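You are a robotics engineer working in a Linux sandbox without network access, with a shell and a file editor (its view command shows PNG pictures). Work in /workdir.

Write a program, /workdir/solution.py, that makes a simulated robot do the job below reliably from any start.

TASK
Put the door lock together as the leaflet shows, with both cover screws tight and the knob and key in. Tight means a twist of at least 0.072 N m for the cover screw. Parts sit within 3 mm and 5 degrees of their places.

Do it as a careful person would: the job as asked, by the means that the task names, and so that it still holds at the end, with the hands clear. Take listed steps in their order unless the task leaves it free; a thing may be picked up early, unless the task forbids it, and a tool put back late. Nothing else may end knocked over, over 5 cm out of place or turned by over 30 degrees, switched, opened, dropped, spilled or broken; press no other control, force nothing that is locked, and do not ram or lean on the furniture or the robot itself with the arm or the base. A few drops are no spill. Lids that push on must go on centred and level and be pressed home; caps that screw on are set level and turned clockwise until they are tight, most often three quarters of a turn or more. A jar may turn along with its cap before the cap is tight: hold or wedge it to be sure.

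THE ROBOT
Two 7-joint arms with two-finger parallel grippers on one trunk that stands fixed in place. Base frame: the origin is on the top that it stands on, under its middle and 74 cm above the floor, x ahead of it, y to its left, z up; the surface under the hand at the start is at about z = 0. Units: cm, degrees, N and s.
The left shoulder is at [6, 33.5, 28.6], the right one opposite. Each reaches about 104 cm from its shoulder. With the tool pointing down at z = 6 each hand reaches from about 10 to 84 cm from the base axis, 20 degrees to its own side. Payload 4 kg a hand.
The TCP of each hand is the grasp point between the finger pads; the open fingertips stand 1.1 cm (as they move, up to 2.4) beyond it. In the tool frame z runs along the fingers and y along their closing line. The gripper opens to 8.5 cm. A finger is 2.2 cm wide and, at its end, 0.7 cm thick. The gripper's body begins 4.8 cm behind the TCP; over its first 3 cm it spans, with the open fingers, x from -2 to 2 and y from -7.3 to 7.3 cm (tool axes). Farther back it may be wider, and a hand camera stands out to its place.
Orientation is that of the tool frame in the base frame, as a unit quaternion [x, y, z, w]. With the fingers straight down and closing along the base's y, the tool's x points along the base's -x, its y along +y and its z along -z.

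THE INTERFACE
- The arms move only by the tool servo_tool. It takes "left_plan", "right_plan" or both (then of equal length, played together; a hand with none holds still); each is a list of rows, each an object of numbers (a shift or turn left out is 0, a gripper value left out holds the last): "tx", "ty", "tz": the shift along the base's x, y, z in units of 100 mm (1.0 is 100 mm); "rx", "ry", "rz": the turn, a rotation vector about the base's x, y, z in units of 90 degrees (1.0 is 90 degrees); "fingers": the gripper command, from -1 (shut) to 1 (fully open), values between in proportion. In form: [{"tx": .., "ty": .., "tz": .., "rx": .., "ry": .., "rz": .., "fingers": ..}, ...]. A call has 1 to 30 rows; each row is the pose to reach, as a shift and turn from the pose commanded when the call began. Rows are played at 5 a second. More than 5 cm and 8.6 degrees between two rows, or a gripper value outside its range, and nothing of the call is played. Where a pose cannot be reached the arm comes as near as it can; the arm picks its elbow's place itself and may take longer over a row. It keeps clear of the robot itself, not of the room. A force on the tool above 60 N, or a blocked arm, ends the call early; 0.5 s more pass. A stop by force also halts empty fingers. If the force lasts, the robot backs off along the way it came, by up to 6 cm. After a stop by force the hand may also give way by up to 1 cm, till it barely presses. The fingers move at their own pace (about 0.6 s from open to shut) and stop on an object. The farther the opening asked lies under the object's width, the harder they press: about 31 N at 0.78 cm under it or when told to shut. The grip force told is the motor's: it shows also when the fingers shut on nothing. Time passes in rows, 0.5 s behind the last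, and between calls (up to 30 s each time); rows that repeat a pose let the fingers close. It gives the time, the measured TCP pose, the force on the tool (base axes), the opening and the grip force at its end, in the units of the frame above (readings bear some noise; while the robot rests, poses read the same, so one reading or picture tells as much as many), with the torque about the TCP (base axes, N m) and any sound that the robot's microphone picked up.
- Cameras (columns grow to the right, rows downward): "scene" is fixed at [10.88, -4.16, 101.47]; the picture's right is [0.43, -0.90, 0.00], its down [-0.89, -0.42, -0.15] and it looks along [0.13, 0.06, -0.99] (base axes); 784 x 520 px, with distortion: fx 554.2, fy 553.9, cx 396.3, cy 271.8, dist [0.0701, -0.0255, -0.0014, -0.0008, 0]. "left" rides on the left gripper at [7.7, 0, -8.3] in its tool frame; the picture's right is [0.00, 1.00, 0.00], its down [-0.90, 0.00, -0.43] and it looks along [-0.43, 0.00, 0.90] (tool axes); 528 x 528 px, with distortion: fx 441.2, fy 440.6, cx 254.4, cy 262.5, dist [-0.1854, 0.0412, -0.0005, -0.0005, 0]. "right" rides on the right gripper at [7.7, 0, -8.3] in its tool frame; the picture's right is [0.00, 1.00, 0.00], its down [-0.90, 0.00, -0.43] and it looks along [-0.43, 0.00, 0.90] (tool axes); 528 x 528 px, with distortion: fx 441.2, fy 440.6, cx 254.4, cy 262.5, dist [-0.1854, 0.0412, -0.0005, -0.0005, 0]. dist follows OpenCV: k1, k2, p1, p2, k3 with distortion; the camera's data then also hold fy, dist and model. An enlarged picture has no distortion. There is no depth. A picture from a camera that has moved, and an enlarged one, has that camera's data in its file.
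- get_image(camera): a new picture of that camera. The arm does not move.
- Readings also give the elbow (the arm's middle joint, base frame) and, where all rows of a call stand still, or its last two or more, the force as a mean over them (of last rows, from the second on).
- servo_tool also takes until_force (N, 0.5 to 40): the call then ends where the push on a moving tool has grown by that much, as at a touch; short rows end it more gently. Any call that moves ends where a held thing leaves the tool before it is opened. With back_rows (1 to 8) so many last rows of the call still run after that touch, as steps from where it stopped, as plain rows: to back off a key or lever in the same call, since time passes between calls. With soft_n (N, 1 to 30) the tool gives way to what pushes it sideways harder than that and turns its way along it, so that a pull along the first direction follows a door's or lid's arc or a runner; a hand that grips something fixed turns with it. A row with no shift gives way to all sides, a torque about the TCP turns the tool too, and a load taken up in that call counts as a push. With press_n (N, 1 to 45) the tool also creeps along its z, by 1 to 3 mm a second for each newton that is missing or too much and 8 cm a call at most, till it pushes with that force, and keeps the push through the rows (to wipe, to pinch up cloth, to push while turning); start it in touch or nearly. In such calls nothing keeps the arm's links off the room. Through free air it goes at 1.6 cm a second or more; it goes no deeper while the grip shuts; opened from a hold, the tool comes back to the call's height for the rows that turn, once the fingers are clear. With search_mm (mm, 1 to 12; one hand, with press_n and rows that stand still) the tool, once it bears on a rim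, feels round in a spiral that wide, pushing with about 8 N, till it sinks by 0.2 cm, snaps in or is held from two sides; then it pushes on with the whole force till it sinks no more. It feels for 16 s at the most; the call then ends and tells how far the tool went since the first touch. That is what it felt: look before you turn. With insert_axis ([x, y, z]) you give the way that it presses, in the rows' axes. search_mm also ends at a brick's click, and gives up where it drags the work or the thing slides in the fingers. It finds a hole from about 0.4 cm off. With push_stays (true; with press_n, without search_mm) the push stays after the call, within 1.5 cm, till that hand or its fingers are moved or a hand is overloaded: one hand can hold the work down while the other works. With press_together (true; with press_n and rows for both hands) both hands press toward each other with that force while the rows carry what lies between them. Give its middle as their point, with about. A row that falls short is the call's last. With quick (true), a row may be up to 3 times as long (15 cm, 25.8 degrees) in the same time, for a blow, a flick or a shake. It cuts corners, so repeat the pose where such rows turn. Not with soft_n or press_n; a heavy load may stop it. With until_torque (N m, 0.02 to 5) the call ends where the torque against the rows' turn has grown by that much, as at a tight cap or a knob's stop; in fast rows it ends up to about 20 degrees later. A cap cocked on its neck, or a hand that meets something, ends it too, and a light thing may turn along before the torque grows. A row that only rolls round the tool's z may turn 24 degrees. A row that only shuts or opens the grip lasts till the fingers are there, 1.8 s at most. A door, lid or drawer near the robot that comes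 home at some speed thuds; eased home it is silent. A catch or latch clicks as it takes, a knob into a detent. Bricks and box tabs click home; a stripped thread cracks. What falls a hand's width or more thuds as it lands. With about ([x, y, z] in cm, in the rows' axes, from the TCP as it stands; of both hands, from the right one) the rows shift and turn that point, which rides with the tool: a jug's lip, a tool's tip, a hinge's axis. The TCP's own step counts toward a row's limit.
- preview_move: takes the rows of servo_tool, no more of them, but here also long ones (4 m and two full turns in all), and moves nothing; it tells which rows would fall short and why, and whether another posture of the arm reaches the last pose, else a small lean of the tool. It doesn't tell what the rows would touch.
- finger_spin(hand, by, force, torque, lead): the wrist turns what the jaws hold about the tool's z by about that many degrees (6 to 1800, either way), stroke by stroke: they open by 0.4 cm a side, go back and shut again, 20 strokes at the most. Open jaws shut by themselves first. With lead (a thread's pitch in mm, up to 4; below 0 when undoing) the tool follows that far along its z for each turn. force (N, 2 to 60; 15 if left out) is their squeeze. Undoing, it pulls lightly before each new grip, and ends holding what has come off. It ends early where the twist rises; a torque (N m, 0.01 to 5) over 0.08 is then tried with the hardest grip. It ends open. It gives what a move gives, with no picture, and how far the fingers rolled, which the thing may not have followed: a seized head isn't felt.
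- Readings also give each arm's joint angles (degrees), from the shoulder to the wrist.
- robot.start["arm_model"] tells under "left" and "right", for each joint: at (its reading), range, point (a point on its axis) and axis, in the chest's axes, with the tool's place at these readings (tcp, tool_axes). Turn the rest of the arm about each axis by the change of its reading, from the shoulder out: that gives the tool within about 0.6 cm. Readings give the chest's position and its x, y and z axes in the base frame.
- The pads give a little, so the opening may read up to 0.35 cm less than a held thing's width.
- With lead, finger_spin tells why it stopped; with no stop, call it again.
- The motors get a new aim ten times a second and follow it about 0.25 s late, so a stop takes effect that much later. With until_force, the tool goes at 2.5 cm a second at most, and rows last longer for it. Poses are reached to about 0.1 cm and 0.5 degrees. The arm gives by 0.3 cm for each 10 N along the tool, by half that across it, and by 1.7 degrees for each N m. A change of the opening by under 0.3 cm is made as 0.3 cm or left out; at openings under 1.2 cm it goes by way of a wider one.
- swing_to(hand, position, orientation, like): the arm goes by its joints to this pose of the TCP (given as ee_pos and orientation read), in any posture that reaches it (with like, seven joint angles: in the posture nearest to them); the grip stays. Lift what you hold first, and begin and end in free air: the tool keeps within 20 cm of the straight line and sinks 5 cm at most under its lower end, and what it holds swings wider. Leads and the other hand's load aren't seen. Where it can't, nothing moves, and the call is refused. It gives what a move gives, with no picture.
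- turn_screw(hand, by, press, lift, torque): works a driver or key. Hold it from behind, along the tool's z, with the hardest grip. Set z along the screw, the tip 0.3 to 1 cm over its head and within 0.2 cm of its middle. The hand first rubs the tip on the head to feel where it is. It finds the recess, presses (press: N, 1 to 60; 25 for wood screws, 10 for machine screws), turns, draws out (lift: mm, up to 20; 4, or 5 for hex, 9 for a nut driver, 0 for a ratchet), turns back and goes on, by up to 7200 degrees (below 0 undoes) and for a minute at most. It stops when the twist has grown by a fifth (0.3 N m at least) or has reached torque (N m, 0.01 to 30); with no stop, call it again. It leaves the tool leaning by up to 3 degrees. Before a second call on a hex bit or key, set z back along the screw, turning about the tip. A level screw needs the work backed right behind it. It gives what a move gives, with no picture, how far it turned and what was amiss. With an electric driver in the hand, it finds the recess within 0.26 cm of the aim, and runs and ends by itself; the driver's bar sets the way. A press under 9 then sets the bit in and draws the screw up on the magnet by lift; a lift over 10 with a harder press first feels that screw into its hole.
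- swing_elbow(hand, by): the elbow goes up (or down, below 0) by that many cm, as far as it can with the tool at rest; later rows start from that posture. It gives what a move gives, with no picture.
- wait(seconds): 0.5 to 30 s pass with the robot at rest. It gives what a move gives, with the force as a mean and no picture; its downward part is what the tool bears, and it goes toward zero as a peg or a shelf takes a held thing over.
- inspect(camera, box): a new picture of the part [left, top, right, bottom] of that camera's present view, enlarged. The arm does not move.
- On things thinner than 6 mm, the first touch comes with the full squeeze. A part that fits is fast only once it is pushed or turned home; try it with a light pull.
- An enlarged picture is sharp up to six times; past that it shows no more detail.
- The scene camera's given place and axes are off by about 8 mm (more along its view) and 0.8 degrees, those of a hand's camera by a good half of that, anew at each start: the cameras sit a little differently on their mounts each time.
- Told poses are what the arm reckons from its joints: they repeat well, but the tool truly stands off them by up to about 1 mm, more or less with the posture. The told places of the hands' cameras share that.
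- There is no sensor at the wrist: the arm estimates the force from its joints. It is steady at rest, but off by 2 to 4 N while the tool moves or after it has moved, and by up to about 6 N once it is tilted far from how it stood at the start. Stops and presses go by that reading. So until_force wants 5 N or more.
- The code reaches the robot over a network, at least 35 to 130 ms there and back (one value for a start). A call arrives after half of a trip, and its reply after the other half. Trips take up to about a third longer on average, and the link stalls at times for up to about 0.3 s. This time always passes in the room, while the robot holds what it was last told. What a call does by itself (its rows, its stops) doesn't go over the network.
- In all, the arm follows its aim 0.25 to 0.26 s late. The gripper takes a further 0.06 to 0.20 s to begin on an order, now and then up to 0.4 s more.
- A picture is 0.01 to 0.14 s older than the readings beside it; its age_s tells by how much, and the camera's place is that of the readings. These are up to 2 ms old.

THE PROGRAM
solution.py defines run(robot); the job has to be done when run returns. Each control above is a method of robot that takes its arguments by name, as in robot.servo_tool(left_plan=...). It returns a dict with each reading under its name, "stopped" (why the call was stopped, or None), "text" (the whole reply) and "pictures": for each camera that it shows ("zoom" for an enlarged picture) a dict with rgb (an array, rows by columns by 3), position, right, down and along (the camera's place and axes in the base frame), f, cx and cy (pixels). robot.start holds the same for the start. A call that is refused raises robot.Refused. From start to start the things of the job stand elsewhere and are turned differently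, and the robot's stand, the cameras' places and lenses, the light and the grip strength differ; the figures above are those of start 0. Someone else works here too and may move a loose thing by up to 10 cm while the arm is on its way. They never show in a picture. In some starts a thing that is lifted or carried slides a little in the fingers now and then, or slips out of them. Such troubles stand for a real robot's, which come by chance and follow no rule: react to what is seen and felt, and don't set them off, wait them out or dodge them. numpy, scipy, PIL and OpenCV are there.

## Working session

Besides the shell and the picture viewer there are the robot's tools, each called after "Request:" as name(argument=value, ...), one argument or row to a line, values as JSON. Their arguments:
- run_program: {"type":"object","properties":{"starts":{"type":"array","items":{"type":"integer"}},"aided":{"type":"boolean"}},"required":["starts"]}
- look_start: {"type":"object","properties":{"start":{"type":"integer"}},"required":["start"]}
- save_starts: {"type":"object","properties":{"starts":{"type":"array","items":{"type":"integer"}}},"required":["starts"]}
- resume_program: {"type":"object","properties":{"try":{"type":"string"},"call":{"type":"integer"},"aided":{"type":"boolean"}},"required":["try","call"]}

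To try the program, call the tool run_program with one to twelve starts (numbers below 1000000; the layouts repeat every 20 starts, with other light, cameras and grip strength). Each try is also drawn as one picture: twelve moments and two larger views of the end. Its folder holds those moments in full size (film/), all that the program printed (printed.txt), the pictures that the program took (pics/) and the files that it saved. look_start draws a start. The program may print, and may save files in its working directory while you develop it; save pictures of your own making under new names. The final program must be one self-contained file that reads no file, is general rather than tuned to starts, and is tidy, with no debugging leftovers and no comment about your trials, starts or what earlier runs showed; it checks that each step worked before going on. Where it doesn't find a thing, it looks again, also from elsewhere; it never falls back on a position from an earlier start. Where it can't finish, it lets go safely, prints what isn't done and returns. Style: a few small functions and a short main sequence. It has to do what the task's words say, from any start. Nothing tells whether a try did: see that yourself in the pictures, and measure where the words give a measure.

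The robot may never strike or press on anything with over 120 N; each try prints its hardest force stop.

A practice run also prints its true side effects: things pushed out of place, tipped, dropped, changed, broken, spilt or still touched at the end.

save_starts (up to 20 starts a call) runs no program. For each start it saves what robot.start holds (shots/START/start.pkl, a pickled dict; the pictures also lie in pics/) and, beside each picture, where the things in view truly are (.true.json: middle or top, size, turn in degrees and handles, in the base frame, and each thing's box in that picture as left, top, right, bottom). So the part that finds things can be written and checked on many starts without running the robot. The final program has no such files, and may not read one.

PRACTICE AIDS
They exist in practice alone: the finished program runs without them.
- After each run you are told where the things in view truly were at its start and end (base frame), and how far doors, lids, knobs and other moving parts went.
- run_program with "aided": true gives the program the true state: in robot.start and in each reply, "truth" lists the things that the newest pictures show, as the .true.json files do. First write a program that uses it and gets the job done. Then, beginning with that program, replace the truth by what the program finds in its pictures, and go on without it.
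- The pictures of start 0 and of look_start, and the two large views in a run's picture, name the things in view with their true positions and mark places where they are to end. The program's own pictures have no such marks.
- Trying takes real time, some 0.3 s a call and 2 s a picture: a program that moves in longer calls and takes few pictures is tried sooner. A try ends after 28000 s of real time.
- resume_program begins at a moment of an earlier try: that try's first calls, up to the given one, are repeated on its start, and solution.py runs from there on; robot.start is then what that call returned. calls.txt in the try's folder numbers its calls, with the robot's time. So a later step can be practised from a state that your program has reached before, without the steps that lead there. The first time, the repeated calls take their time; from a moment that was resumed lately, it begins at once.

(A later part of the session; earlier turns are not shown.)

```bash
cd /workdir && ls -la . dev runs tmp | head -120
```

```text
.:
total 52
drwxr-xr-x  8 agent agent 4096 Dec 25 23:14 .
drwxr-xr-x 22 root  root  4096 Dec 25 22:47 ..
drwxr-xr-x  2 agent agent 4096 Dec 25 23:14 dev
-rw-r--r--  1 agent agent  757 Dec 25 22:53 mont.py
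drwxr-xr-x  2 agent agent 4096 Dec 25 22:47 pics
-rw-r--r--  1 agent agent  403 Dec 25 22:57 pk.py
-rw-r--r--  1 agent agent 1343 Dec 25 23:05 rect.py
drwxr-xr-x 13 agent agent 4096 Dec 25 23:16 runs
drwxr-xr-x 22 agent agent 4096 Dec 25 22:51 shots
-rw-r--r--  1 agent agent 2895 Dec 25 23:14 solution.py
drwxr-xr-x  3 agent agent 4096 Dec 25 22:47 start0
drwxr-xr-x  2 agent agent 4096 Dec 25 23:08 tmp

dev:
total 76
drwxr-xr-x 2 agent agent 4096 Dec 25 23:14 .
drwxr-xr-x 8 agent agent 4096 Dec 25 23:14 ..
-rw-r--r-- 1 agent agent 6529 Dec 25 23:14 a_geom.py
-rw-r--r-- 1 agent agent 9018 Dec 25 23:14 b_vision.py
-rw-r--r-- 1 agent agent 1427 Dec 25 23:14 c_shapes.py
-rw-r--r-- 1 agent agent  238 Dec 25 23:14 d_arm.py
-rw-r--r-- 1 agent agent 3783 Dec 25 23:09 devlib.py
-rw-r--r-- 1 agent agent 5957 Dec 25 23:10 dims.py
-rw-r--r-- 1 agent agent 1334 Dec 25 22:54 exp1.py
-rw-r--r-- 1 agent agent 1347 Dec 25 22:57 exp2.py
-rw-r--r-- 1 agent agent 1578 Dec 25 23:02 exp3.py
-rw-r--r-- 1 agent agent  857 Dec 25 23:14 exp4.py
-rw-r--r-- 1 agent agent 1522 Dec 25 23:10 fit1.py
-rw-r--r-- 1 agent agent 1230 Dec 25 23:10 fit2.py
-rw-r--r-- 1 agent agent 2038 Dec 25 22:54 lib0.py

runs:
total 52
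drwxr-xr-x 13 agent agent 4096 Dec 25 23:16 .
drwxr-xr-x  8 agent agent 4096 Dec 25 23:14 ..
drwxr-xr-x  4 agent agent 4096 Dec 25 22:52 002_start4
drwxr-xr-x  3 agent agent 4096 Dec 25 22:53 003_start2
drwxr-xr-x  4 agent agent 4096 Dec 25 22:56 004_start2
drwxr-xr-x  4 agent agent 4096 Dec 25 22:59 005_start2
drwxr-xr-x  4 agent agent 4096 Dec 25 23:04 006_start8
drwxr-xr-x  4 agent agent 4096 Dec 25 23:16 007_start0
drwxr-xr-x  4 agent agent 4096 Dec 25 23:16 007_start1
drwxr-xr-x  4 agent agent 4096 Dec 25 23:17 007_start12
drwxr-xr-x  4 agent agent 4096 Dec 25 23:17 007_start15
drwxr-xr-x  4 agent agent 4096 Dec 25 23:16 007_start17
drwxr-xr-x  4 agent agent 4096 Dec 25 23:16 007_start9

tmp:
total 16172
drwxr-xr-x 2 agent agent    4096 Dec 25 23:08 .
drwxr-xr-x 8 agent agent    4096 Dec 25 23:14 ..
-rw-r--r-- 1 agent agent 2805104 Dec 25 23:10 a.png
-rw-r--r-- 1 agent agent  835677 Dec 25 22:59 b.png
-rw-r--r-- 1 agent agent     450 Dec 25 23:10 mounts2.pkl
-rw-r--r-- 1 agent agent 2494892 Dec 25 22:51 sc0.png
-rw-r--r-- 1 agent agent 2680080 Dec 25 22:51 sc12.png
-rw-r--r-- 1 agent agent 2611646 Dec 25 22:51 sc16.png
-rw-r--r-- 1 agent agent 2507134 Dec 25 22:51 sc4.png
-rw-r--r-- 1 agent agent 2593198 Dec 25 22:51 sc8.png
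```

```bash
cd /workdir && cat dev/a_geom.py dev/b_vision.py
```

```text
import itertools

import cv2
import numpy as np
from scipy.spatial import ConvexHull
from scipy.spatial.transform import Rotation


# ---------------------------------------------------------------- poses (4 x 4, cm and degrees)

def pose(at=(0, 0, 0), yaw=0.0, pitch=0.0, roll=0.0):
    out = np.eye(4)
    out[:3, :3] = Rotation.from_euler("ZYX", [yaw, pitch, roll], degrees=True).as_matrix()
    out[:3, 3] = at
    return out


def shift(x=0.0, y=0.0, z=0.0):
    out = np.eye(4)
    out[:3, 3] = x, y, z
    return out


def motion(six):
    """The pose made of a shift and a rotation vector."""
    out = shift(*six[:3])
    out[:3, :3] = cv2.Rodrigues(np.radians(np.asarray(six[3:6], float)))[0]
    return out


def as_six(frame):
    return np.r_[frame[:3, 3], Rotation.from_matrix(frame[:3, :3]).as_rotvec(degrees=True)]


def inv(frame):
    return np.linalg.inv(frame)


def carry(frame, points):
    return np.asarray(points, float) @ frame[:3, :3].T + frame[:3, 3]


def heading(vector):
    return np.degrees(np.arctan2(vector[1], vector[0]))


def tilt_of(frame):
    return np.degrees(np.arccos(np.clip(frame[2, 2], -1, 1)))


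def wrap(angle, period=360.0):
    return (angle + period / 2) % period - period / 2


def norm(vector):
    return np.linalg.norm(vector, axis=-1)


# ---------------------------------------------------------------- shapes

def rectangle(x0, x1, y0, y1):
    return [(x0, y0), (x1, y0), (x1, y1), (x0, y1)]


def circle(x, y, radius, sides=24):
    turn = np.linspace(0, 2 * np.pi, sides, endpoint=False)
    return np.c_[x + radius * np.cos(turn), y + radius * np.sin(turn)]


def level(corners, z):
    return np.c_[np.asarray(corners, float), np.full(len(corners), z)]


class Shape:
    """A rigid thing: the sharp edges and round bodies that a camera sees, and the convex solids that it fills."""

    def __init__(self, spacing=1.0, height=1.0):
        self.spacing, self.height = spacing, height
        self.lines, self.tubes = np.zeros((0, 6)), np.zeros((0, 7))
        self.balls, self.solids, self.skin = [], [], np.zeros((0, 3))

    def count(self, length):
        return max(1, round(length / self.spacing))

    def along(self, start, end):
        """Rows of a point and the direction, spread evenly from start to end."""
        start, way = np.array(start, float), np.subtract(end, start)
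        n = self.count(norm(way))
        return np.c_[start + np.outer((np.arange(n) + 0.5) / n, way), np.tile(way / norm(way), (n, 1))]

    def line(self, start, end):
        self.lines = np.r_[self.lines, self.along(start, end)]

    def path(self, corners, z):
        for start, end in itertools.pairwise(level(corners, z)):
            self.line(start, end)

    def loop(self, corners, z):
        self.path([*corners, corners[0]], z)

    def ring(self, x, y, radius, z):
        self.loop(circle(x, y, radius / np.cos(np.pi / 24)), z)

    def solid(self, corners):
        hull = ConvexHull(corners)
        self.solids.append(np.unique(hull.equations.round(6), axis=0))
        pairs = {tuple(sorted(pair)) for face in hull.simplices for pair in itertools.combinations(face, 2)}
        points = np.concatenate([self.skin] + [np.linspace(a, b, 2 + int(norm(b - a) / max(self.spacing, 0.5)))
                                               for a, b in hull.points[list(pairs)]])
        self.skin = points[np.unique((points / max(self.spacing, 0.3)).round(), axis=0, return_index=True)[1]]

    def slab(self, corners, z0, z1):
        self.solid(np.r_[level(corners, z0), level(corners, z1)])

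    def prism(self, corners, z0, z1, solid=True):
        self.loop(corners, z0)
        self.loop(corners, z1)
        for x, y in corners:
            self.line((x, y, z0), (x, y, z1))
        if solid:
            self.slab(corners, z0, z1)

    def tube(self, start, end, radius):
        rows = self.along(start, end)
        self.tubes = np.r_[self.tubes, np.c_[rows, np.full(len(rows), radius)]]

    def post(self, x, y, radius, z0, z1, rims=()):
        self.tube((x, y, z0), (x, y, z1), radius)
        self.slab(circle(x, y, radius, 10), z0, z1)
        for z in rims:
            self.ring(x, y, radius, z)

    def ball(self, centre, radii):
        self.balls.append((np.array(centre, float), np.array(radii, float)))
        rings = [level(circle(0, 0, np.cos(up), 10), np.sin(up)) for up in np.radians([-75, -35, 0, 35, 75])]
        self.solid(centre + np.concatenate(rings) * radii)

    def all_edges(self, eye):
        """Points and directions of the sharp edges and of the round bodies' outlines from an eye, hidden or not."""
        rows = [self.lines]
        centre, axis, radius = self.tubes[:, :3], self.tubes[:, 3:6], self.tubes[:, 6:]
        side = np.cross(axis, eye - centre)
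        far = np.maximum(norm(side)[:, None], radius)
        for sign in (-1, 1):
            out = radius / far * np.cross(side, axis) + sign * np.sqrt(1 - (radius / far) ** 2) * side
            rows.append(np.c_[centre + radius / far * out, axis])
        for centre, radii in self.balls:
            toward = (eye - centre) / radii
            first = np.cross(toward, (0.6, 0.8, 0.0))
            axes = np.array([first, np.cross(toward, first)])
            axes *= np.sqrt(1 - norm(toward) ** -2) / norm(axes)[:, None]
            rim = circle(0, 0, 1, 100)
            rows.append(np.c_[centre + radii * (toward / (toward @ toward) + rim @ axes),
                              (rim[:, ::-1] * (-1, 1)) @ axes * radii / radii.max()])
        rows = np.concatenate(rows)
        return rows[:, :3], rows[:, 3:]

    def hides(self, points, eye, margin=-0.015):
        """Which of the points lie behind one of the solids."""
        hidden = np.zeros(len(points), bool)
        for planes in self.solids:
            outside = points @ planes[:, :3].T + planes[:, 3] - margin
            rate = (eye - points) @ planes[:, :3].T
            cut = -outside / np.where(np.abs(rate) < 1e-9, 1e-9, rate)
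            enter = np.where(rate < -1e-9, cut, 0).max(axis=1)
            leave = np.where(rate >= -1e-9, cut, 1).min(axis=1)
            hidden |= np.maximum(enter, 0) < np.minimum(leave, 1)
        return hidden

    def distance(self, points, limit):
        """How near the points come to the solids, told up to the limit."""
        near = points[((points > self.skin.min(axis=0) - limit) & (points < self.skin.max(axis=0) + limit)).all(axis=1)]
        return min((near @ p[:, :3].T + p[:, 3]).max(axis=1).min(initial=limit) for p in self.solids)


# ---------------------------------------------------------------- seeing

class View:
    """One picture, with its camera and the things known to stand in the way."""

    def __init__(self, picture, mount=None, screens=()):
        self.told = np.eye(4)
        self.told[:3] = np.c_[picture["right"], picture["down"], picture["along"], picture["position"]]
        self.mount = np.eye(4) if mount is None else mount
        self.screens = list(screens)
        self.focal = np.array([picture["f"], picture.get("fy", picture["f"])])
        self.centre = np.array([picture["cx"], picture["cy"]]) - PIXEL_MIDDLE
        self.lens = picture.get("dist")
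        self.rgb = picture["rgb"]
        self.size = np.array(self.rgb.shape[1::-1])
        smooth = cv2.GaussianBlur(self.rgb.astype(np.float32), (0, 0), 0.9)
        self.slopes = [cv2.Sobel(smooth, cv2.CV_32F, *d, ksize=3, scale=1 / 8) for d in ((1, 0), (0, 1))]
        self.noise = float(np.median(norm(self.slopes[0])))
        self.by_direction = None

    @property
    def camera(self):
        return self.told @ self.mount

    def pixels(self, points, frame=np.eye(4)):
        return self.project(carry(inv(self.camera) @ frame, points))

    def project(self, points):
        flat = points[..., :2] / np.maximum(points[..., 2:], 0.1)
        if self.lens is not None:
            k1, k2, p1, p2, _ = self.lens
            x, y = flat[..., 0], flat[..., 1]
            r2 = np.minimum(x * x + y * y, 1.2)
            grow = 1 + k1 * r2 + k2 * r2 * r2
            flat = np.stack([x * grow + 2 * p1 * x * y + p2 * (r2 + 2 * x * x),
                             y * grow + 2 * p2 * x * y + p1 * (r2 + 2 * y * y)], axis=-1)
        return flat * self.focal + self.centre

    def scale(self, point):
        """Pixels to a cm at this point."""
        return self.focal[0] / max(carry(inv(self.camera), point)[2], 1.0)

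    def shows(self, pixels, border=3):
        return ((pixels > border) & (pixels < self.size - 1 - border)).all(axis=-1)

    def edges(self, shape, frame, whole=False):
        """The shape's visible edge points (own frame), their pixels, their normals and their numbers."""
        eye = self.camera[:3, 3]
        points, tangents = shape.all_edges(carry(inv(frame), eye))
        at = self.pixels(points, frame)
        along = self.pixels(points + 0.01 * tangents, frame) - at
        keep = np.flatnonzero((whole | self.shows(at)) & (norm(along) > 0.003 * self.scale(frame[:3, 3])))
        keep = keep[~shape.hides(points[keep], carry(inv(frame), eye))]
        for screen, place, margin in () if whole else self.screens:
            keep = keep[~screen.hides(carry(inv(place) @ frame, points[keep]), carry(inv(place), eye), margin)]
        along = along[keep] / norm(along[keep])[:, None]
        return points[keep], at[keep], np.c_[-along[:, 1], along[:, 0]], keep

    def strength(self, slope):
        slope = np.maximum(slope - 1.5 * self.noise, 0)
        return slope / (slope + 4.0)

    def nearest_edges(self, at, normals, reach):
        """For each pixel the offset along its normal to the best edge within reach, and that edge's strength."""
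        if not len(at):
            return np.zeros(0), np.zeros(0)
        offsets = np.arange(-np.ceil(reach) - 1, np.ceil(reach) + 1.1, 0.5)
        grid = (at[:, None] + offsets[:, None] * normals[:, None]).astype(np.float32)
        gx, gy = (cv2.remap(g, grid, None, cv2.INTER_CUBIC) for g in self.slopes)
        nx, ny = normals[:, 0, None, None], normals[:, 1, None, None]
        across, along = norm(gx * nx + gy * ny), norm(gy * nx - gx * ny)
        left, middle, right = across[:, :-2], across[:, 1:-1], across[:, 2:]
        worth = self.strength(middle - 1.5 * along[:, 1:-1]) * (middle >= left) * (middle > right)
        best = (worth * np.exp(-1.5 * (offsets[1:-1] / reach) ** 2)).argmax(axis=1)
        left, middle, right, worth = (a[np.arange(len(at)), best] for a in (left, middle, right, worth))
        fine = np.clip(0.25 * (right - left) / np.maximum(2 * middle - left - right, 1e-6), -0.25, 0.25)
        return offsets[1 + best] + fine, worth

    def direction_maps(self):
        """Edge strength in each of twelve directions."""
        if self.by_direction is None:
            gx, gy = self.slopes
            xx, xy, yy = (gx * gx).sum(2), (gx * gy).sum(2), (gy * gy).sum(2)
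            double = np.arctan2(2 * xy, xx - yy)
            strength = self.strength(np.sqrt(np.hypot(xx - yy, 2 * xy)))
            self.by_direction = [strength * np.exp(4 * (np.cos(double - k * np.pi / 6) - 1)).astype(np.float32)
                                 for k in range(12)]
        return self.by_direction


def search(shape, view, frame, radius, turns, cell, height, count=1):
    """The best places of a shape, shifted and turned in the frame's own plane: (score, pose) pairs."""
    eye = carry(inv(frame), view.camera[:3, 3])
    patterns = []
    for turn in turns:
        points, _, normals, _ = view.edges(shape, frame @ pose(yaw=turn), whole=radius > 1.5)
        every = np.linspace(0, len(points) - 1, min(len(points), 120)).astype(int)
        points = carry(pose(yaw=turn), points[every])
        flat = eye + (points - eye) * ((height - eye[2]) / (points[:, 2] - eye[2]))[:, None]
        ways = np.round(np.degrees(np.arctan2(normals[every, 1], normals[every, 0])) / 15).astype(int) % 12
        patterns.append((np.round(flat[:, :2] / cell).astype(int), ways))
    if min(len(ways) for _, ways in patterns) < 8:
        return []
    free, rim = int(np.ceil(radius / cell)), max(np.abs(cells).max() for cells, _ in patterns)
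    steps = cell * np.arange(-free - rim, free + rim + 1)
    plane = np.stack([*np.meshgrid(steps, steps, indexing="ij"), np.full((len(steps),) * 2, height)], axis=-1)
    grid = view.pixels(plane, frame).astype(np.float32)
    spread = np.ones((2 * round(0.6 * cell * view.scale(frame[:3, 3])) + 1,) * 2, np.uint8)
    maps = np.array([cv2.remap(cv2.dilate(m, spread), grid, None, cv2.INTER_LINEAR) for m in view.direction_maps()])
    maps -= 0.8 * maps.mean(axis=0)
    side = 2 * free + 1
    scores = np.zeros((len(patterns), side, side), np.float32)
    for score, (cells, ways) in zip(scores, patterns):
        for (i, j), way in zip(cells + rim, ways):
            score += maps[way, i:i + side, j:j + side]
        score /= len(ways)
    found, gap = [], max(2, round(min(0.8, radius / 3) / cell))
    for _ in range(count):
        k, i, j = np.unravel_index(scores.argmax(), scores.shape)
        found.append((scores[k, i, j], frame @ pose((cell * (i - free), cell * (j - free), 0), turns[k])))
        near = np.abs(wrap(np.array(turns) - turns[k])) < 40
        scores[near, max(0, i - gap):i + gap + 1, max(0, j - gap):j + gap + 1] = -1
    return found


def settle(shape, views, place, doubt, reaches):
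    """Moves a model onto the edges in the pictures. place(values, n) gives its pose in the camera of view n,
    doubt the spread to expect of each value. Returns the values and the share of the edges that were met."""
    values, doubt = np.zeros(len(doubt)), np.array(doubt, float)
    nudges = np.diag(np.full(len(doubt), 1e-3))
    for reach in reaches:
        matrix, vector, met, seen = np.diag(doubt ** -2), -values / doubt ** 2, 0.0, 0
        for n, view in enumerate(views):
            in_camera = place(values, n)
            points, at, normals, _ = view.edges(shape, view.camera @ in_camera)
            scale = view.scale(view.camera[:3] @ in_camera[:, 3])
            span = max(reach * scale, 1.5)
            offsets, worth = view.nearest_edges(at, normals, span)
            rates = np.array([((view.project(carry(place(values + nudge, n), points)) - at) * normals).sum(axis=1)
                              for nudge in nudges]) / 1e-3
            weight = worth / (1 + (offsets / (0.35 * span)) ** 2) ** 2 / max(0.5 * span, 1.0) ** 2
            matrix += (rates * weight) @ rates.T
            vector += (rates * weight) @ offsets
            met += ((worth > 0.2) & (np.abs(offsets) < max(0.04 * scale, 1.0))).sum()
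            seen += len(points)
        values = values + np.linalg.solve(matrix, vector)
    return values, met / max(seen, 25)


def refine(shape, views, frame, doubt, reach=0.2):
    """The pose near frame that fits the pictures best, and the share of the edges that it meets."""
    start = [inv(view.camera) @ frame for view in views]
    values, share = settle(shape, views, lambda v, n: start[n] @ motion(v), doubt, np.geomspace(reach, 0.03, 9))
    return frame @ motion(values), share


def locate(shape, views, frames, radius, turns, doubt, cell=0.1):
    """Searches the first view around each of the frames and refines what it finds: the best pose and its share."""
    best = frames[0], 0.0
    for frame in frames:
        for _, found in search(shape, views[0], frame, radius, turns, cell, shape.height):
            best = max(best, refine(shape, views, found, doubt, 2 * cell), key=lambda fit: fit[1])
    return best
```

```bash
cd /workdir && cat dev/c_shapes.py dev/d_arm.py dev/devlib.py dev/dims.py dev/lib0.py dev/exp4.py
```

```text
# ---------------------------------------------------------------- the lock (z up; the bolts come out toward +y)

FLOOR, RIM, PIN_TOP, PLATE = 0.4, 2.3, 2.9, 0.25
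PIVOT, CORNER_PIN, HUB, KEYHOLE = (-2.4, 0.0), (4.2, -6.2), (2.4, -2.7), (0.3, 1.8)
SCREW_HOLES = [(0.0, 4.5), (-3.0, -5.8)]


def case_shape():
    shape = Shape(0.25, 1.5)
    wall = [(-5.5, -7.5), (5.5, -7.5), (5.5, 7.5), (3.38, 7.5), (3.38, 7.21), (5.21, 7.21), (5.21, -7.21),
            (-5.21, -7.21), (-5.21, 7.21), (-3.78, 7.21), (-3.78, 7.5), (-5.5, 7.5)]
    shape.loop(wall, RIM)
    shape.path(wall[3:11], FLOOR)
    for x, y in wall:
        shape.line((x, y, FLOOR), (x, y, RIM))
    shape.prism(rectangle(-1.03, 1.43, 7.21, 7.5), FLOOR, RIM)
    for sides in [(-5.5, -5.21, -7.5, 7.5), (5.21, 5.5, -7.5, 7.5), (-5.5, 5.5, -7.5, -7.21),
                  (-5.5, -3.78, 7.21, 7.5), (3.38, 5.5, 7.21, 7.5)]:
        shape.slab(rectangle(*sides), 0, RIM)
    shape.slab(rectangle(-5.5, 5.5, -7.5, 7.5), 0, FLOOR)
    shape.ring(*HUB, 0.76, FLOOR)
    shape.ring(*KEYHOLE, 0.38, FLOOR)
    for hole in SCREW_HOLES:
        shape.post(*hole, 0.59, FLOOR, RIM, rims=[RIM])
        shape.ring(*hole, 0.265, RIM)
    for pin in (PIVOT, CORNER_PIN):
        shape.post(*pin, 0.25, FLOOR, PIN_TOP - 0.1)
        shape.ring(*pin, 0.155, PIN_TOP)
    for x in (1.42, 2.87):
        shape.prism(rectangle(x, x + 0.51, 2.95, 3.7), FLOOR, 1.65)
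    return shape


# ---------------------------------------------------------------- the arms

PIXEL_MIDDLE = 0.0
DOWN = pose(pitch=180)
CAMERA = np.array([[0, -0.903, -0.43, 7.7], [1, 0, 0, 0], [0, -0.43, 0.903, -8.3], [0, 0, 0, 1]])
CAMERA_TILT = 25.5
import pickle, sys; sys.path.append("/workdir")
for f in ['a_geom','b_vision','dims']: exec(open(f'/workdir/dev/{f}.py').read())
def load(f): return pickle.load(open(f,'rb'))
def overlay(view, items, up=1):
    im=cv2.cvtColor(view.rgb,cv2.COLOR_RGB2BGR)
    if up!=1: im=cv2.resize(im,None,fx=up,fy=up,interpolation=cv2.INTER_CUBIC)
    for shape,frame in items:
        p,at,n,_=view.edges(shape,frame)
        off,w=view.nearest_edges(at,n,max(1.5,0.03*view.scale(frame[:3,3])))
        ok=(w>0.2)&(np.abs(off)<max(0.04*view.scale(frame[:3,3]),1.0))
        for a,o in zip(at,ok):
            cv2.circle(im,tuple(np.round(((a+.5)*up-.5)*16).astype(int)),14,(0,200,0) if o else (255,0,255),-1,cv2.LINE_AA,4)
    return im
class Fixed(Shape):
    counts=None; rec=None
    def __init__(s,sp): super().__init__(sp); s.k=0; s.fast=Fixed.counts is not None
    def count(s,l):
        if Fixed.counts is None: n=super().count(l); Fixed.rec.append(n); return n
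        s.k+=1; return Fixed.counts[s.k-1]
    def solid(s,c):
        if not s.fast: super().solid(c)
def fit_dims(build, d, free, groups, mounts, fit_mount, reaches, doubt=(1,1,0.05,0.05,0.05,5), vd=0.03, dd=0.2):
    """groups: list of [views(list of (view,mountkey,stopkey)), frame]"""
    d=dict(d); d0=dict(d)
    stops=sorted({s for g in groups for _,_,s in g[0]}); mk=sorted(mounts)
    nd,ng=len(free),len(groups)
    sig=np.r_[[dd]*nd, np.tile(doubt,ng), np.tile([.5,.5,.5,.5,.5,.5] if fit_mount else [1e-5]*6,len(mk)), np.tile([vd]*3+[vd*2]*3,len(stops))]
    x=np.zeros(len(sig))
    def place(x,gi,v,m,s):
        o=nd+6*ng; a=o+6*mk.index(m); b=o+6*len(mk)+6*stops.index(s)
        return inv(v.told@mounts[m]@motion(x[a:a+6])@motion(x[b:b+6]))@groups[gi][1]@motion(x[nd+6*gi:nd+6*gi+6])
    for reach in reaches:
        d={**d0,**{k:d0[k]+x[i] for i,k in enumerate(free)}}
        Fixed.counts=None; Fixed.rec=[]; sh=build(d,Fixed); Fixed.counts=Fixed.rec
        alt=[build({**d,k:d[k]+1e-3},Fixed) for k in free]
        A=np.diag(sig**-2.0); b=-x/sig**2; res=[]
        for gi,g in enumerate(groups):
            for v,m,s in g[0]:
                P=place(x,gi,v,m,s); v.mount=inv(v.told)@groups[gi][1]@motion(x[nd+6*gi:nd+6*gi+6])@inv(P)
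                pts,at,nr,keep=v.edges(sh,v.camera@P)
                if not len(pts): continue
                sc=v.scale((v.camera@P)[:3,3]); span=max(reach*sc,1.5)
                off,w=v.nearest_edges(at,nr,span)
                J=np.zeros((len(x),len(pts))); eye=inv(P)[:3,3]
                for i,a in enumerate(alt): J[i]=((v.project(carry(P,a.all_edges(eye)[0][keep]))-at)*nr).sum(1)/1e-3
                o=nd+6*ng
                for i in [*range(nd+6*gi,nd+6*gi+6),*range(o+6*mk.index(m),o+6*mk.index(m)+6),*range(o+6*len(mk)+6*stops.index(s),o+6*len(mk)+6*stops.index(s)+6)]:
                    y=x.copy(); y[i]+=1e-3; J[i]=((v.project(carry(place(y,gi,v,m,s),pts))-at)*nr).sum(1)/1e-3
                W=w/(1+(off/(0.35*span))**2)**2/max(.5*span,1)**2
                A+=(J*W)@J.T; b+=(J*W)@off; res.append(np.median(np.abs(off[w>.3])) if (w>.3).any() else 0)
        x+=np.linalg.solve(A,b)
    sd=np.sqrt(np.diag(np.linalg.inv(A)))
    d={**d0,**{k:d0[k]+x[i] for i,k in enumerate(free)}}
    print(' '.join(f'{k}={d[k]:.3f}({sd[i]*1000:.0f})' for i,k in enumerate(free)))
    o=nd+6*ng
    for gi,g in enumerate(groups): g[1]=g[1]@motion(x[nd+6*gi:nd+6*gi+6]); print('pose',np.round(as_six(g[1]),3))
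    if fit_mount:
        for i,m in enumerate(mk): mounts[m]=mounts[m]@motion(x[o+6*i:o+6*i+6]); print(m,np.round(as_six(mounts[m]),3),np.round(sd[o+6*i:o+6*i+6],3))
    for i,s in enumerate(stops): print('  ',s,np.round(x[o+6*len(mk)+6*i:][:6],3))
    print('median res',np.round(res,2))
    return d
np.set_printoptions(suppress=True,linewidth=200)
PIXEL_MIDDLE = 0.0
def case_shape(d, S):
    s = S(0.25)
    w, top, fl = d['wall'], d['top'], d['floor']
    X, Y = 5.5, 7.5
    u = [(-X,-Y),(X,-Y),(X,Y),(d['l1'],Y),(d['l1'],Y-w),(X-w,Y-w),(X-w,-Y+w),(-X+w,-Y+w),(-X+w,Y-w),(d['b0'],Y-w),(d['b0'],Y),(-X,Y)]
    s.loop(u, top)
    for x,y in u: s.line((x,y,fl),(x,y,top))
    s.loop(u, fl) if 0 else [s.line((*a,fl),(*b,fl)) for a,b in zip(u[3:9],u[4:10])]
    s.line((d['b0'],Y,fl),(d['b1'],Y,fl)); s.line((d['l0'],Y,fl),(d['l1'],Y,fl))
    s.prism(rectangle(d['b1'],d['l0'],Y-w,Y), fl, top)
    for r in [(-X,-X+w,-Y,Y),(X-w,X,-Y,Y),(-X,X,-Y,-Y+w),(-X,d['b0'],Y-w,Y),(d['l1'],X,Y-w,Y)]:
        s.slab(rectangle(*r),0,top)
    s.ring(d['fx'],d['fy'],d['fr'],fl); s.ring(d['kx'],d['ky'],d['kr'],fl)
    for x,y in [(d['ax'],d['ay']),(d['bx'],d['by'])]:
        s.ring(x,y,d['br'],d['bz']); s.ring(x,y,d['bh'],d['bz']); s.lathe([(d['br'],fl),(d['br'],d['bz'])],shift(x,y))
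    for x,y in [(d['px'],d['py']),(d['cx'],d['cy'])]:
        s.lathe([(d['pr'],fl),(d['pr'],d['pz0']),(d['pr1'],d['pz'])],shift(x,y)); s.ring(x,y,d['pr1'],d['pz'])
    for sg in (-1,1):
        a,b = sorted([d['gx']+sg*d['g0'], d['gx']+sg*d['g1']])
        s.prism(rectangle(a,b,d['gy0'],d['gy1']),fl,d['gz'])
    return s
CASE=dict(wall=.3,top=2.3,floor=.4,b0=-3.8,b1=-1.0,l0=1.4,l1=3.4,fx=2.4,fy=-2.7,fr=.75,kx=.3,ky=1.8,kr=.38,ax=0,ay=4.5,bx=-3,by=-5.8,br=.6,bz=2.3,bh=.26,px=-2.4,py=0,cx=4.2,cy=-6.2,pr=.25,pz0=2.75,pr1=.15,pz=2.9,gx=2.4,g0=.46,g1=.98,gy0=3.0,gy1=3.7,gz=1.6)
def bolt_shape(d,S):
    s=S(0.15)
    s.prism(rectangle(-d['tw'],d['tw'],d['y0'],d['y1']),0,d['tz'])
    s.prism(rectangle(-d['hw'],d['hw'],d['y1'],d['y2']),0,d['hz'])
    s.ring(0,0,d['r'],d['tz'])
    s.lathe([(d['sr'],d['tz']),(d['sr'],d['sz'])],shift(0,d['sy'])); s.ring(0,d['sy'],d['sr'],d['sz'])
    return s
BOLT=dict(tw=1.0,y0=-1,y1=6.2,y2=9.2,tz=.3,hw=1.3,hz=1.7,r=.32,sr=.2,sz=1.3,sy=3.0)
def lever_shape(d,S):
    s=S(0.12)
    for z in (0,d['t']):
        for sg in (-1,1):
            s.line((sg*d['w'],d['y1'],z),(sg*d['w'],3.7,z))
            s.line((sg*d['w'],d['y1'],z),(sg*d['w0'],-0.5,z))
        s.line((-.35,d['y0'],z),(.35,d['y0'],z)); s.line((-.65,d['y2'],z),(.65,d['y2'],z))
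    s.ring(0,0,d['r'],d['t']); s.loop(rectangle(-d['ww'],d['ww'],d['w1'],d['w2']),d['t'])
    s.slab([(-.7,d['y0']),(.7,d['y0']),(d['w'],d['y1']),(d['w'],d['y2']),(-d['w'],d['y2']),(-d['w'],d['y1'])],0,d['t'])
    return s
LEVER=dict(t=.3,w=1.1,y1=1.4,w0=.76,y0=-.9,y2=4.2,r=.3,ww=.5,w1=2.4,w2=3.6)
def foll_shape(d,S):
    s=S(0.08)
    s.lathe([(d['R'],d['z0']),(d['R'],d['z1'])]); s.ring(0,0,d['R'],d['z1']); s.ring(0,0,d['R'],d['z0'])
    s.lathe([(d['r'],d['z1']),(d['r'],d['z2'])]); s.ring(0,0,d['r'],d['z2'])
    s.loop(rectangle(-d['q'],d['q'],-d['q'],d['q']),d['z2'])
    for sg in (-1,1):
        a,b=sorted([sg*d['a'],sg*d['b']]); s.prism(rectangle(a,b,d['c'],d['e']),d['lz0'],d['lz1'])
    return s
FOLL=dict(R=.9,z0=.25,z1=2.2,r=.7,z2=2.45,q=.44,a=.65,b=1.2,c=-.97,e=-.3,lz0=.3,lz1=1.0)
def latch_shape(d,S):
    s=S(0.15)
    o=rectangle(-d['ow'],d['ow'],d['o0'],-d['o0']); i=rectangle(-d['iw'],d['iw'],d['i0'],d['i1'])
    s.prism(o,0,d['z'],solid=False); s.prism(i,0,d['z'],solid=False)
    for r in [(-d['ow'],-d['iw'],d['o0'],-d['o0']),(d['iw'],d['ow'],d['o0'],-d['o0']),(-d['ow'],d['ow'],d['o0'],d['i0']),(-d['ow'],d['ow'],d['i1'],-d['o0'])]:
        s.slab(rectangle(*r),0,d['z'])
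    s.lathe([(d['r'],-d['o0']),(d['r'],5.4)],pose((0,0,d['rz']),roll=-90))
    s.prism([(-d['hw'],d['h0']),(d['hw'],d['h0']),(d['hw'],d['h1']),(-d['hw']+d['hb'],d['h2']),(-d['hw'],d['h2'])],0,d['hz'])
    return s
LATCH=dict(ow=1.9,o0=-2.35,iw=1.3,i0=-1.8,i1=1.8,z=1.1,r=.3,rz=.6,hw=.85,h0=8.3,h1=9.7,h2=11.05,hb=.2,hz=1.7)
def cover_shape(d,S):
    s=S(0.25); t=d['t']
    s.prism(rectangle(-5.5,5.5,-7.5,7.5),0,t)
    for k in 'abpc': s.ring(d[k+'x'],d[k+'y'],d[k+'r'],t)
    s.ring(d['fx'],d['fy'],d['fR'],d['fz']); s.ring(d['fx'],d['fy'],d['fr'],d['fz']); s.ring(d['fx'],d['fy'],d['fR'],t)
    s.lathe([(d['fR'],t),(d['fR'],d['fz'])],shift(d['fx'],d['fy']))
    a=np.radians(np.linspace(-140,140,15))
    s.loop([*np.c_[d['kx']+d['kr']*np.cos(a),d['ky']+d['kr']*np.sin(a)],(d['k0'],d['ky']+d['kw']),(d['k0'],d['ky']-d['kw'])],t)
    return s
COVER=dict(t=.2,ax=0,ay=4.5,ar=.32,bx=-3,by=-5.8,br=.32,px=-2.4,py=0,pr=.31,cx=4.2,cy=-6.2,cr=.31,fx=2.45,fy=-2.8,fR=1.3,fr=.75,fz=1.4,kx=.3,ky=1.8,kr=.36,k0=-.9,kw=.22)
def knob_shape(d,S):
    s=S(0.12)
    a=np.radians(np.linspace(-80,88,22))
    s.lathe(np.c_[d['R']*np.cos(a),d['zc']+d['H']*np.sin(a)])
    s.lathe([(d['cr'],d['c0']),(d['cr'],d['c1'])]); s.ring(0,0,d['cr'],d['c0']); s.ring(0,0,d['cr'],d['c1'])
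    s.prism(rectangle(-d['q'],d['q'],-d['q'],d['q']),0,d['c0'])
    return s
KNOB=dict(R=2.4,H=1.7,zc=5.9,cr=1.1,c0=3.0,c1=3.4,q=.4)
def key_shape(d,S):
    s=S(0.1)
    s.lathe([(d['r'],d['c1']),(d['r'],d['z1'])])
    s.lathe([(d['cr'],d['c0']),(d['cr'],d['c1'])]); s.ring(0,0,d['cr'],d['c0']); s.ring(0,0,d['cr'],d['c1'])
    a=np.radians(np.linspace(-85,85,8))
    F=pose((0,0,d['bz']),roll=90)
    s.lathe(np.c_[d['bR']+d['br']*np.cos(a),d['br']*np.sin(a)],F,solid=False)
    s.lathe(np.c_[d['bR']-d['br']*np.cos(a),-d['br']*np.sin(a)],F,solid=False)
    s.prism(rectangle(d['x0'],d['x1'],-d['w'],d['w']),-.2,d['h'])
    s.loop(rectangle(d['s0'],d['s1'],-d['sw'],d['sw']),d['h'])
    return s
KEY=dict(r=.3,z1=4.9,cr=.45,c0=2.6,c1=2.9,bz=6.05,bR=1.05,br=.2,x0=-1.6,x1=1.2,w=1.3,h=2.4,s0=-1.1,s1=.35,sw=.35)
def screw_shape(d,S):
    s=S(0.06)
    s.lathe([(d['r0'],0),(d['r'],.06),(d['r'],d['L'])]); s.ring(0,0,d['r0'],0)
    s.lathe([(d['R'],d['L']),(d['R'],d['h1']),(d['R1'],d['h2'])]); s.ring(0,0,d['R'],d['L']); s.ring(0,0,d['R1'],d['h2'])
    return s
SCREW=dict(r0=.2,r=.25,L=1.8,R=.45,h1=2.1,R1=.33,h2=2.2)
def block_shape(d,S):
    s=S(0.15)
    s.prism(rectangle(-d['w'],d['w'],-d['w'],d['w']),0,d['h']); s.loop(rectangle(-d['q'],d['q'],-d['q'],d['q']),d['h'])
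    return s
import numpy as np, time, pickle, os
from scipy.spatial.transform import Rotation as Rot

CAM_AT = np.array([7.7, 0, -8.3])
CAM_TILT = 25.5

def down(yaw=0, pitch=0):
    return Rot.from_euler('z', yaw, degrees=True) * Rot.from_euler('y', pitch, degrees=True) * Rot.from_quat([0,1,0,0])

class Arm:
    def __init__(s, robot, h):
        s.robot, s.h, s.r = robot, h, robot.start
    @property
    def p(s): return np.array(s.r[s.h+'_ee_pos'], float)
    @property
    def R(s): return Rot.from_quat(s.r[s.h+'_orientation'])
    def go(s, p, R=None, f=None, step=4.0, hold=0, **kw):
        R = s.R if R is None else R
        for _ in range(4):
            d = np.array(p, float) - s.p
            rv = (R * s.R.inv()).as_rotvec(degrees=True)
            n = int(max(1, np.ceil(np.linalg.norm(d)/step), np.ceil(np.linalg.norm(rv)/8)))
            rows = []
            for i in list(range(1, n+1)) + [n]*hold:
                t = i/n
                row = dict(zip(['tx','ty','tz','rx','ry','rz'], [*(d*t/10), *(rv*t/90)]))
                if f is not None: row['fingers'] = f
                rows.append({k: float(v) for k, v in row.items()})
            s.r = s.robot.servo_tool(**{s.h+'_plan': rows[:30]}, **kw)
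            if len(rows) <= 30: break
        e = np.array(p, float) - s.p
        print(s.h, 'go', np.round(p,2), 'err', np.round(e,2), np.round((R*s.R.inv()).as_rotvec(degrees=True),1), 'F', s.r[s.h+'_ft_force'], 'w', s.r[s.h+'_grip_width'], s.r['stopped'], 'q', s.r[s.h+'_joint angles'])
        return s.r
    def aim(s, target, dist, yaw=0, pitch=CAM_TILT):
        R = down(yaw, pitch)
        along = R.apply([-0.43, 0, 0.903])
        return np.array(target) - along*dist - R.apply(CAM_AT), R
    def shot(s, name, box=None):
        r = s.robot.inspect(camera=s.h, box=box) if box else s.robot.get_image(camera=s.h)
        pic = r['pictures']['zoom' if box else s.h]
        pickle.dump(dict(pic=pic, p=s.p, q=s.R.as_quat(), truth=r.get('truth'), keys=list(r.keys())), open(name+'.pkl','wb'))
        return pic

def run(robot):
    L, Rr = Arm(robot,'left'), Arm(robot,'right')
    cov=[t for t in robot.start['truth'] if t['name']=='lock cover'][0]['centre']
    C = np.array([cov[0]+6, cov[1]+19.5, 2.3])
    Rr.go([30,-50,35], down())
    for A, sg in [(L,1),(Rr,-1)]:
        A.go([*A.p[:2],35])
        for k,(yaw,pitch) in enumerate([(0,25.5),(45,-12),(90,25.5),(90,50),(135,-12),(180,25.5),(90,-12)]):
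            p, R = A.aim(C, 24, sg*yaw, pitch)
            if k==0: A.go([*p[:2],35],R)
            A.go(p,R,hold=2,f=1)
            A.shot(f'{A.h}{k}')
        for k,f in enumerate([1,0,-0.5]):
            A.go(A.p,f=f,hold=4)
            A.shot(f'{A.h}f{k}', [int(254-120-130*(f+1)/2),int(280),int(254+120+130*(f+1)/2),528])
            pickle.dump(A.r[A.h+'_grip_width'],open(f'{A.h}w{k}.pkl','wb'))
        A.go([*A.p[:2],35]); A.go([30,45*sg,35],down())
```

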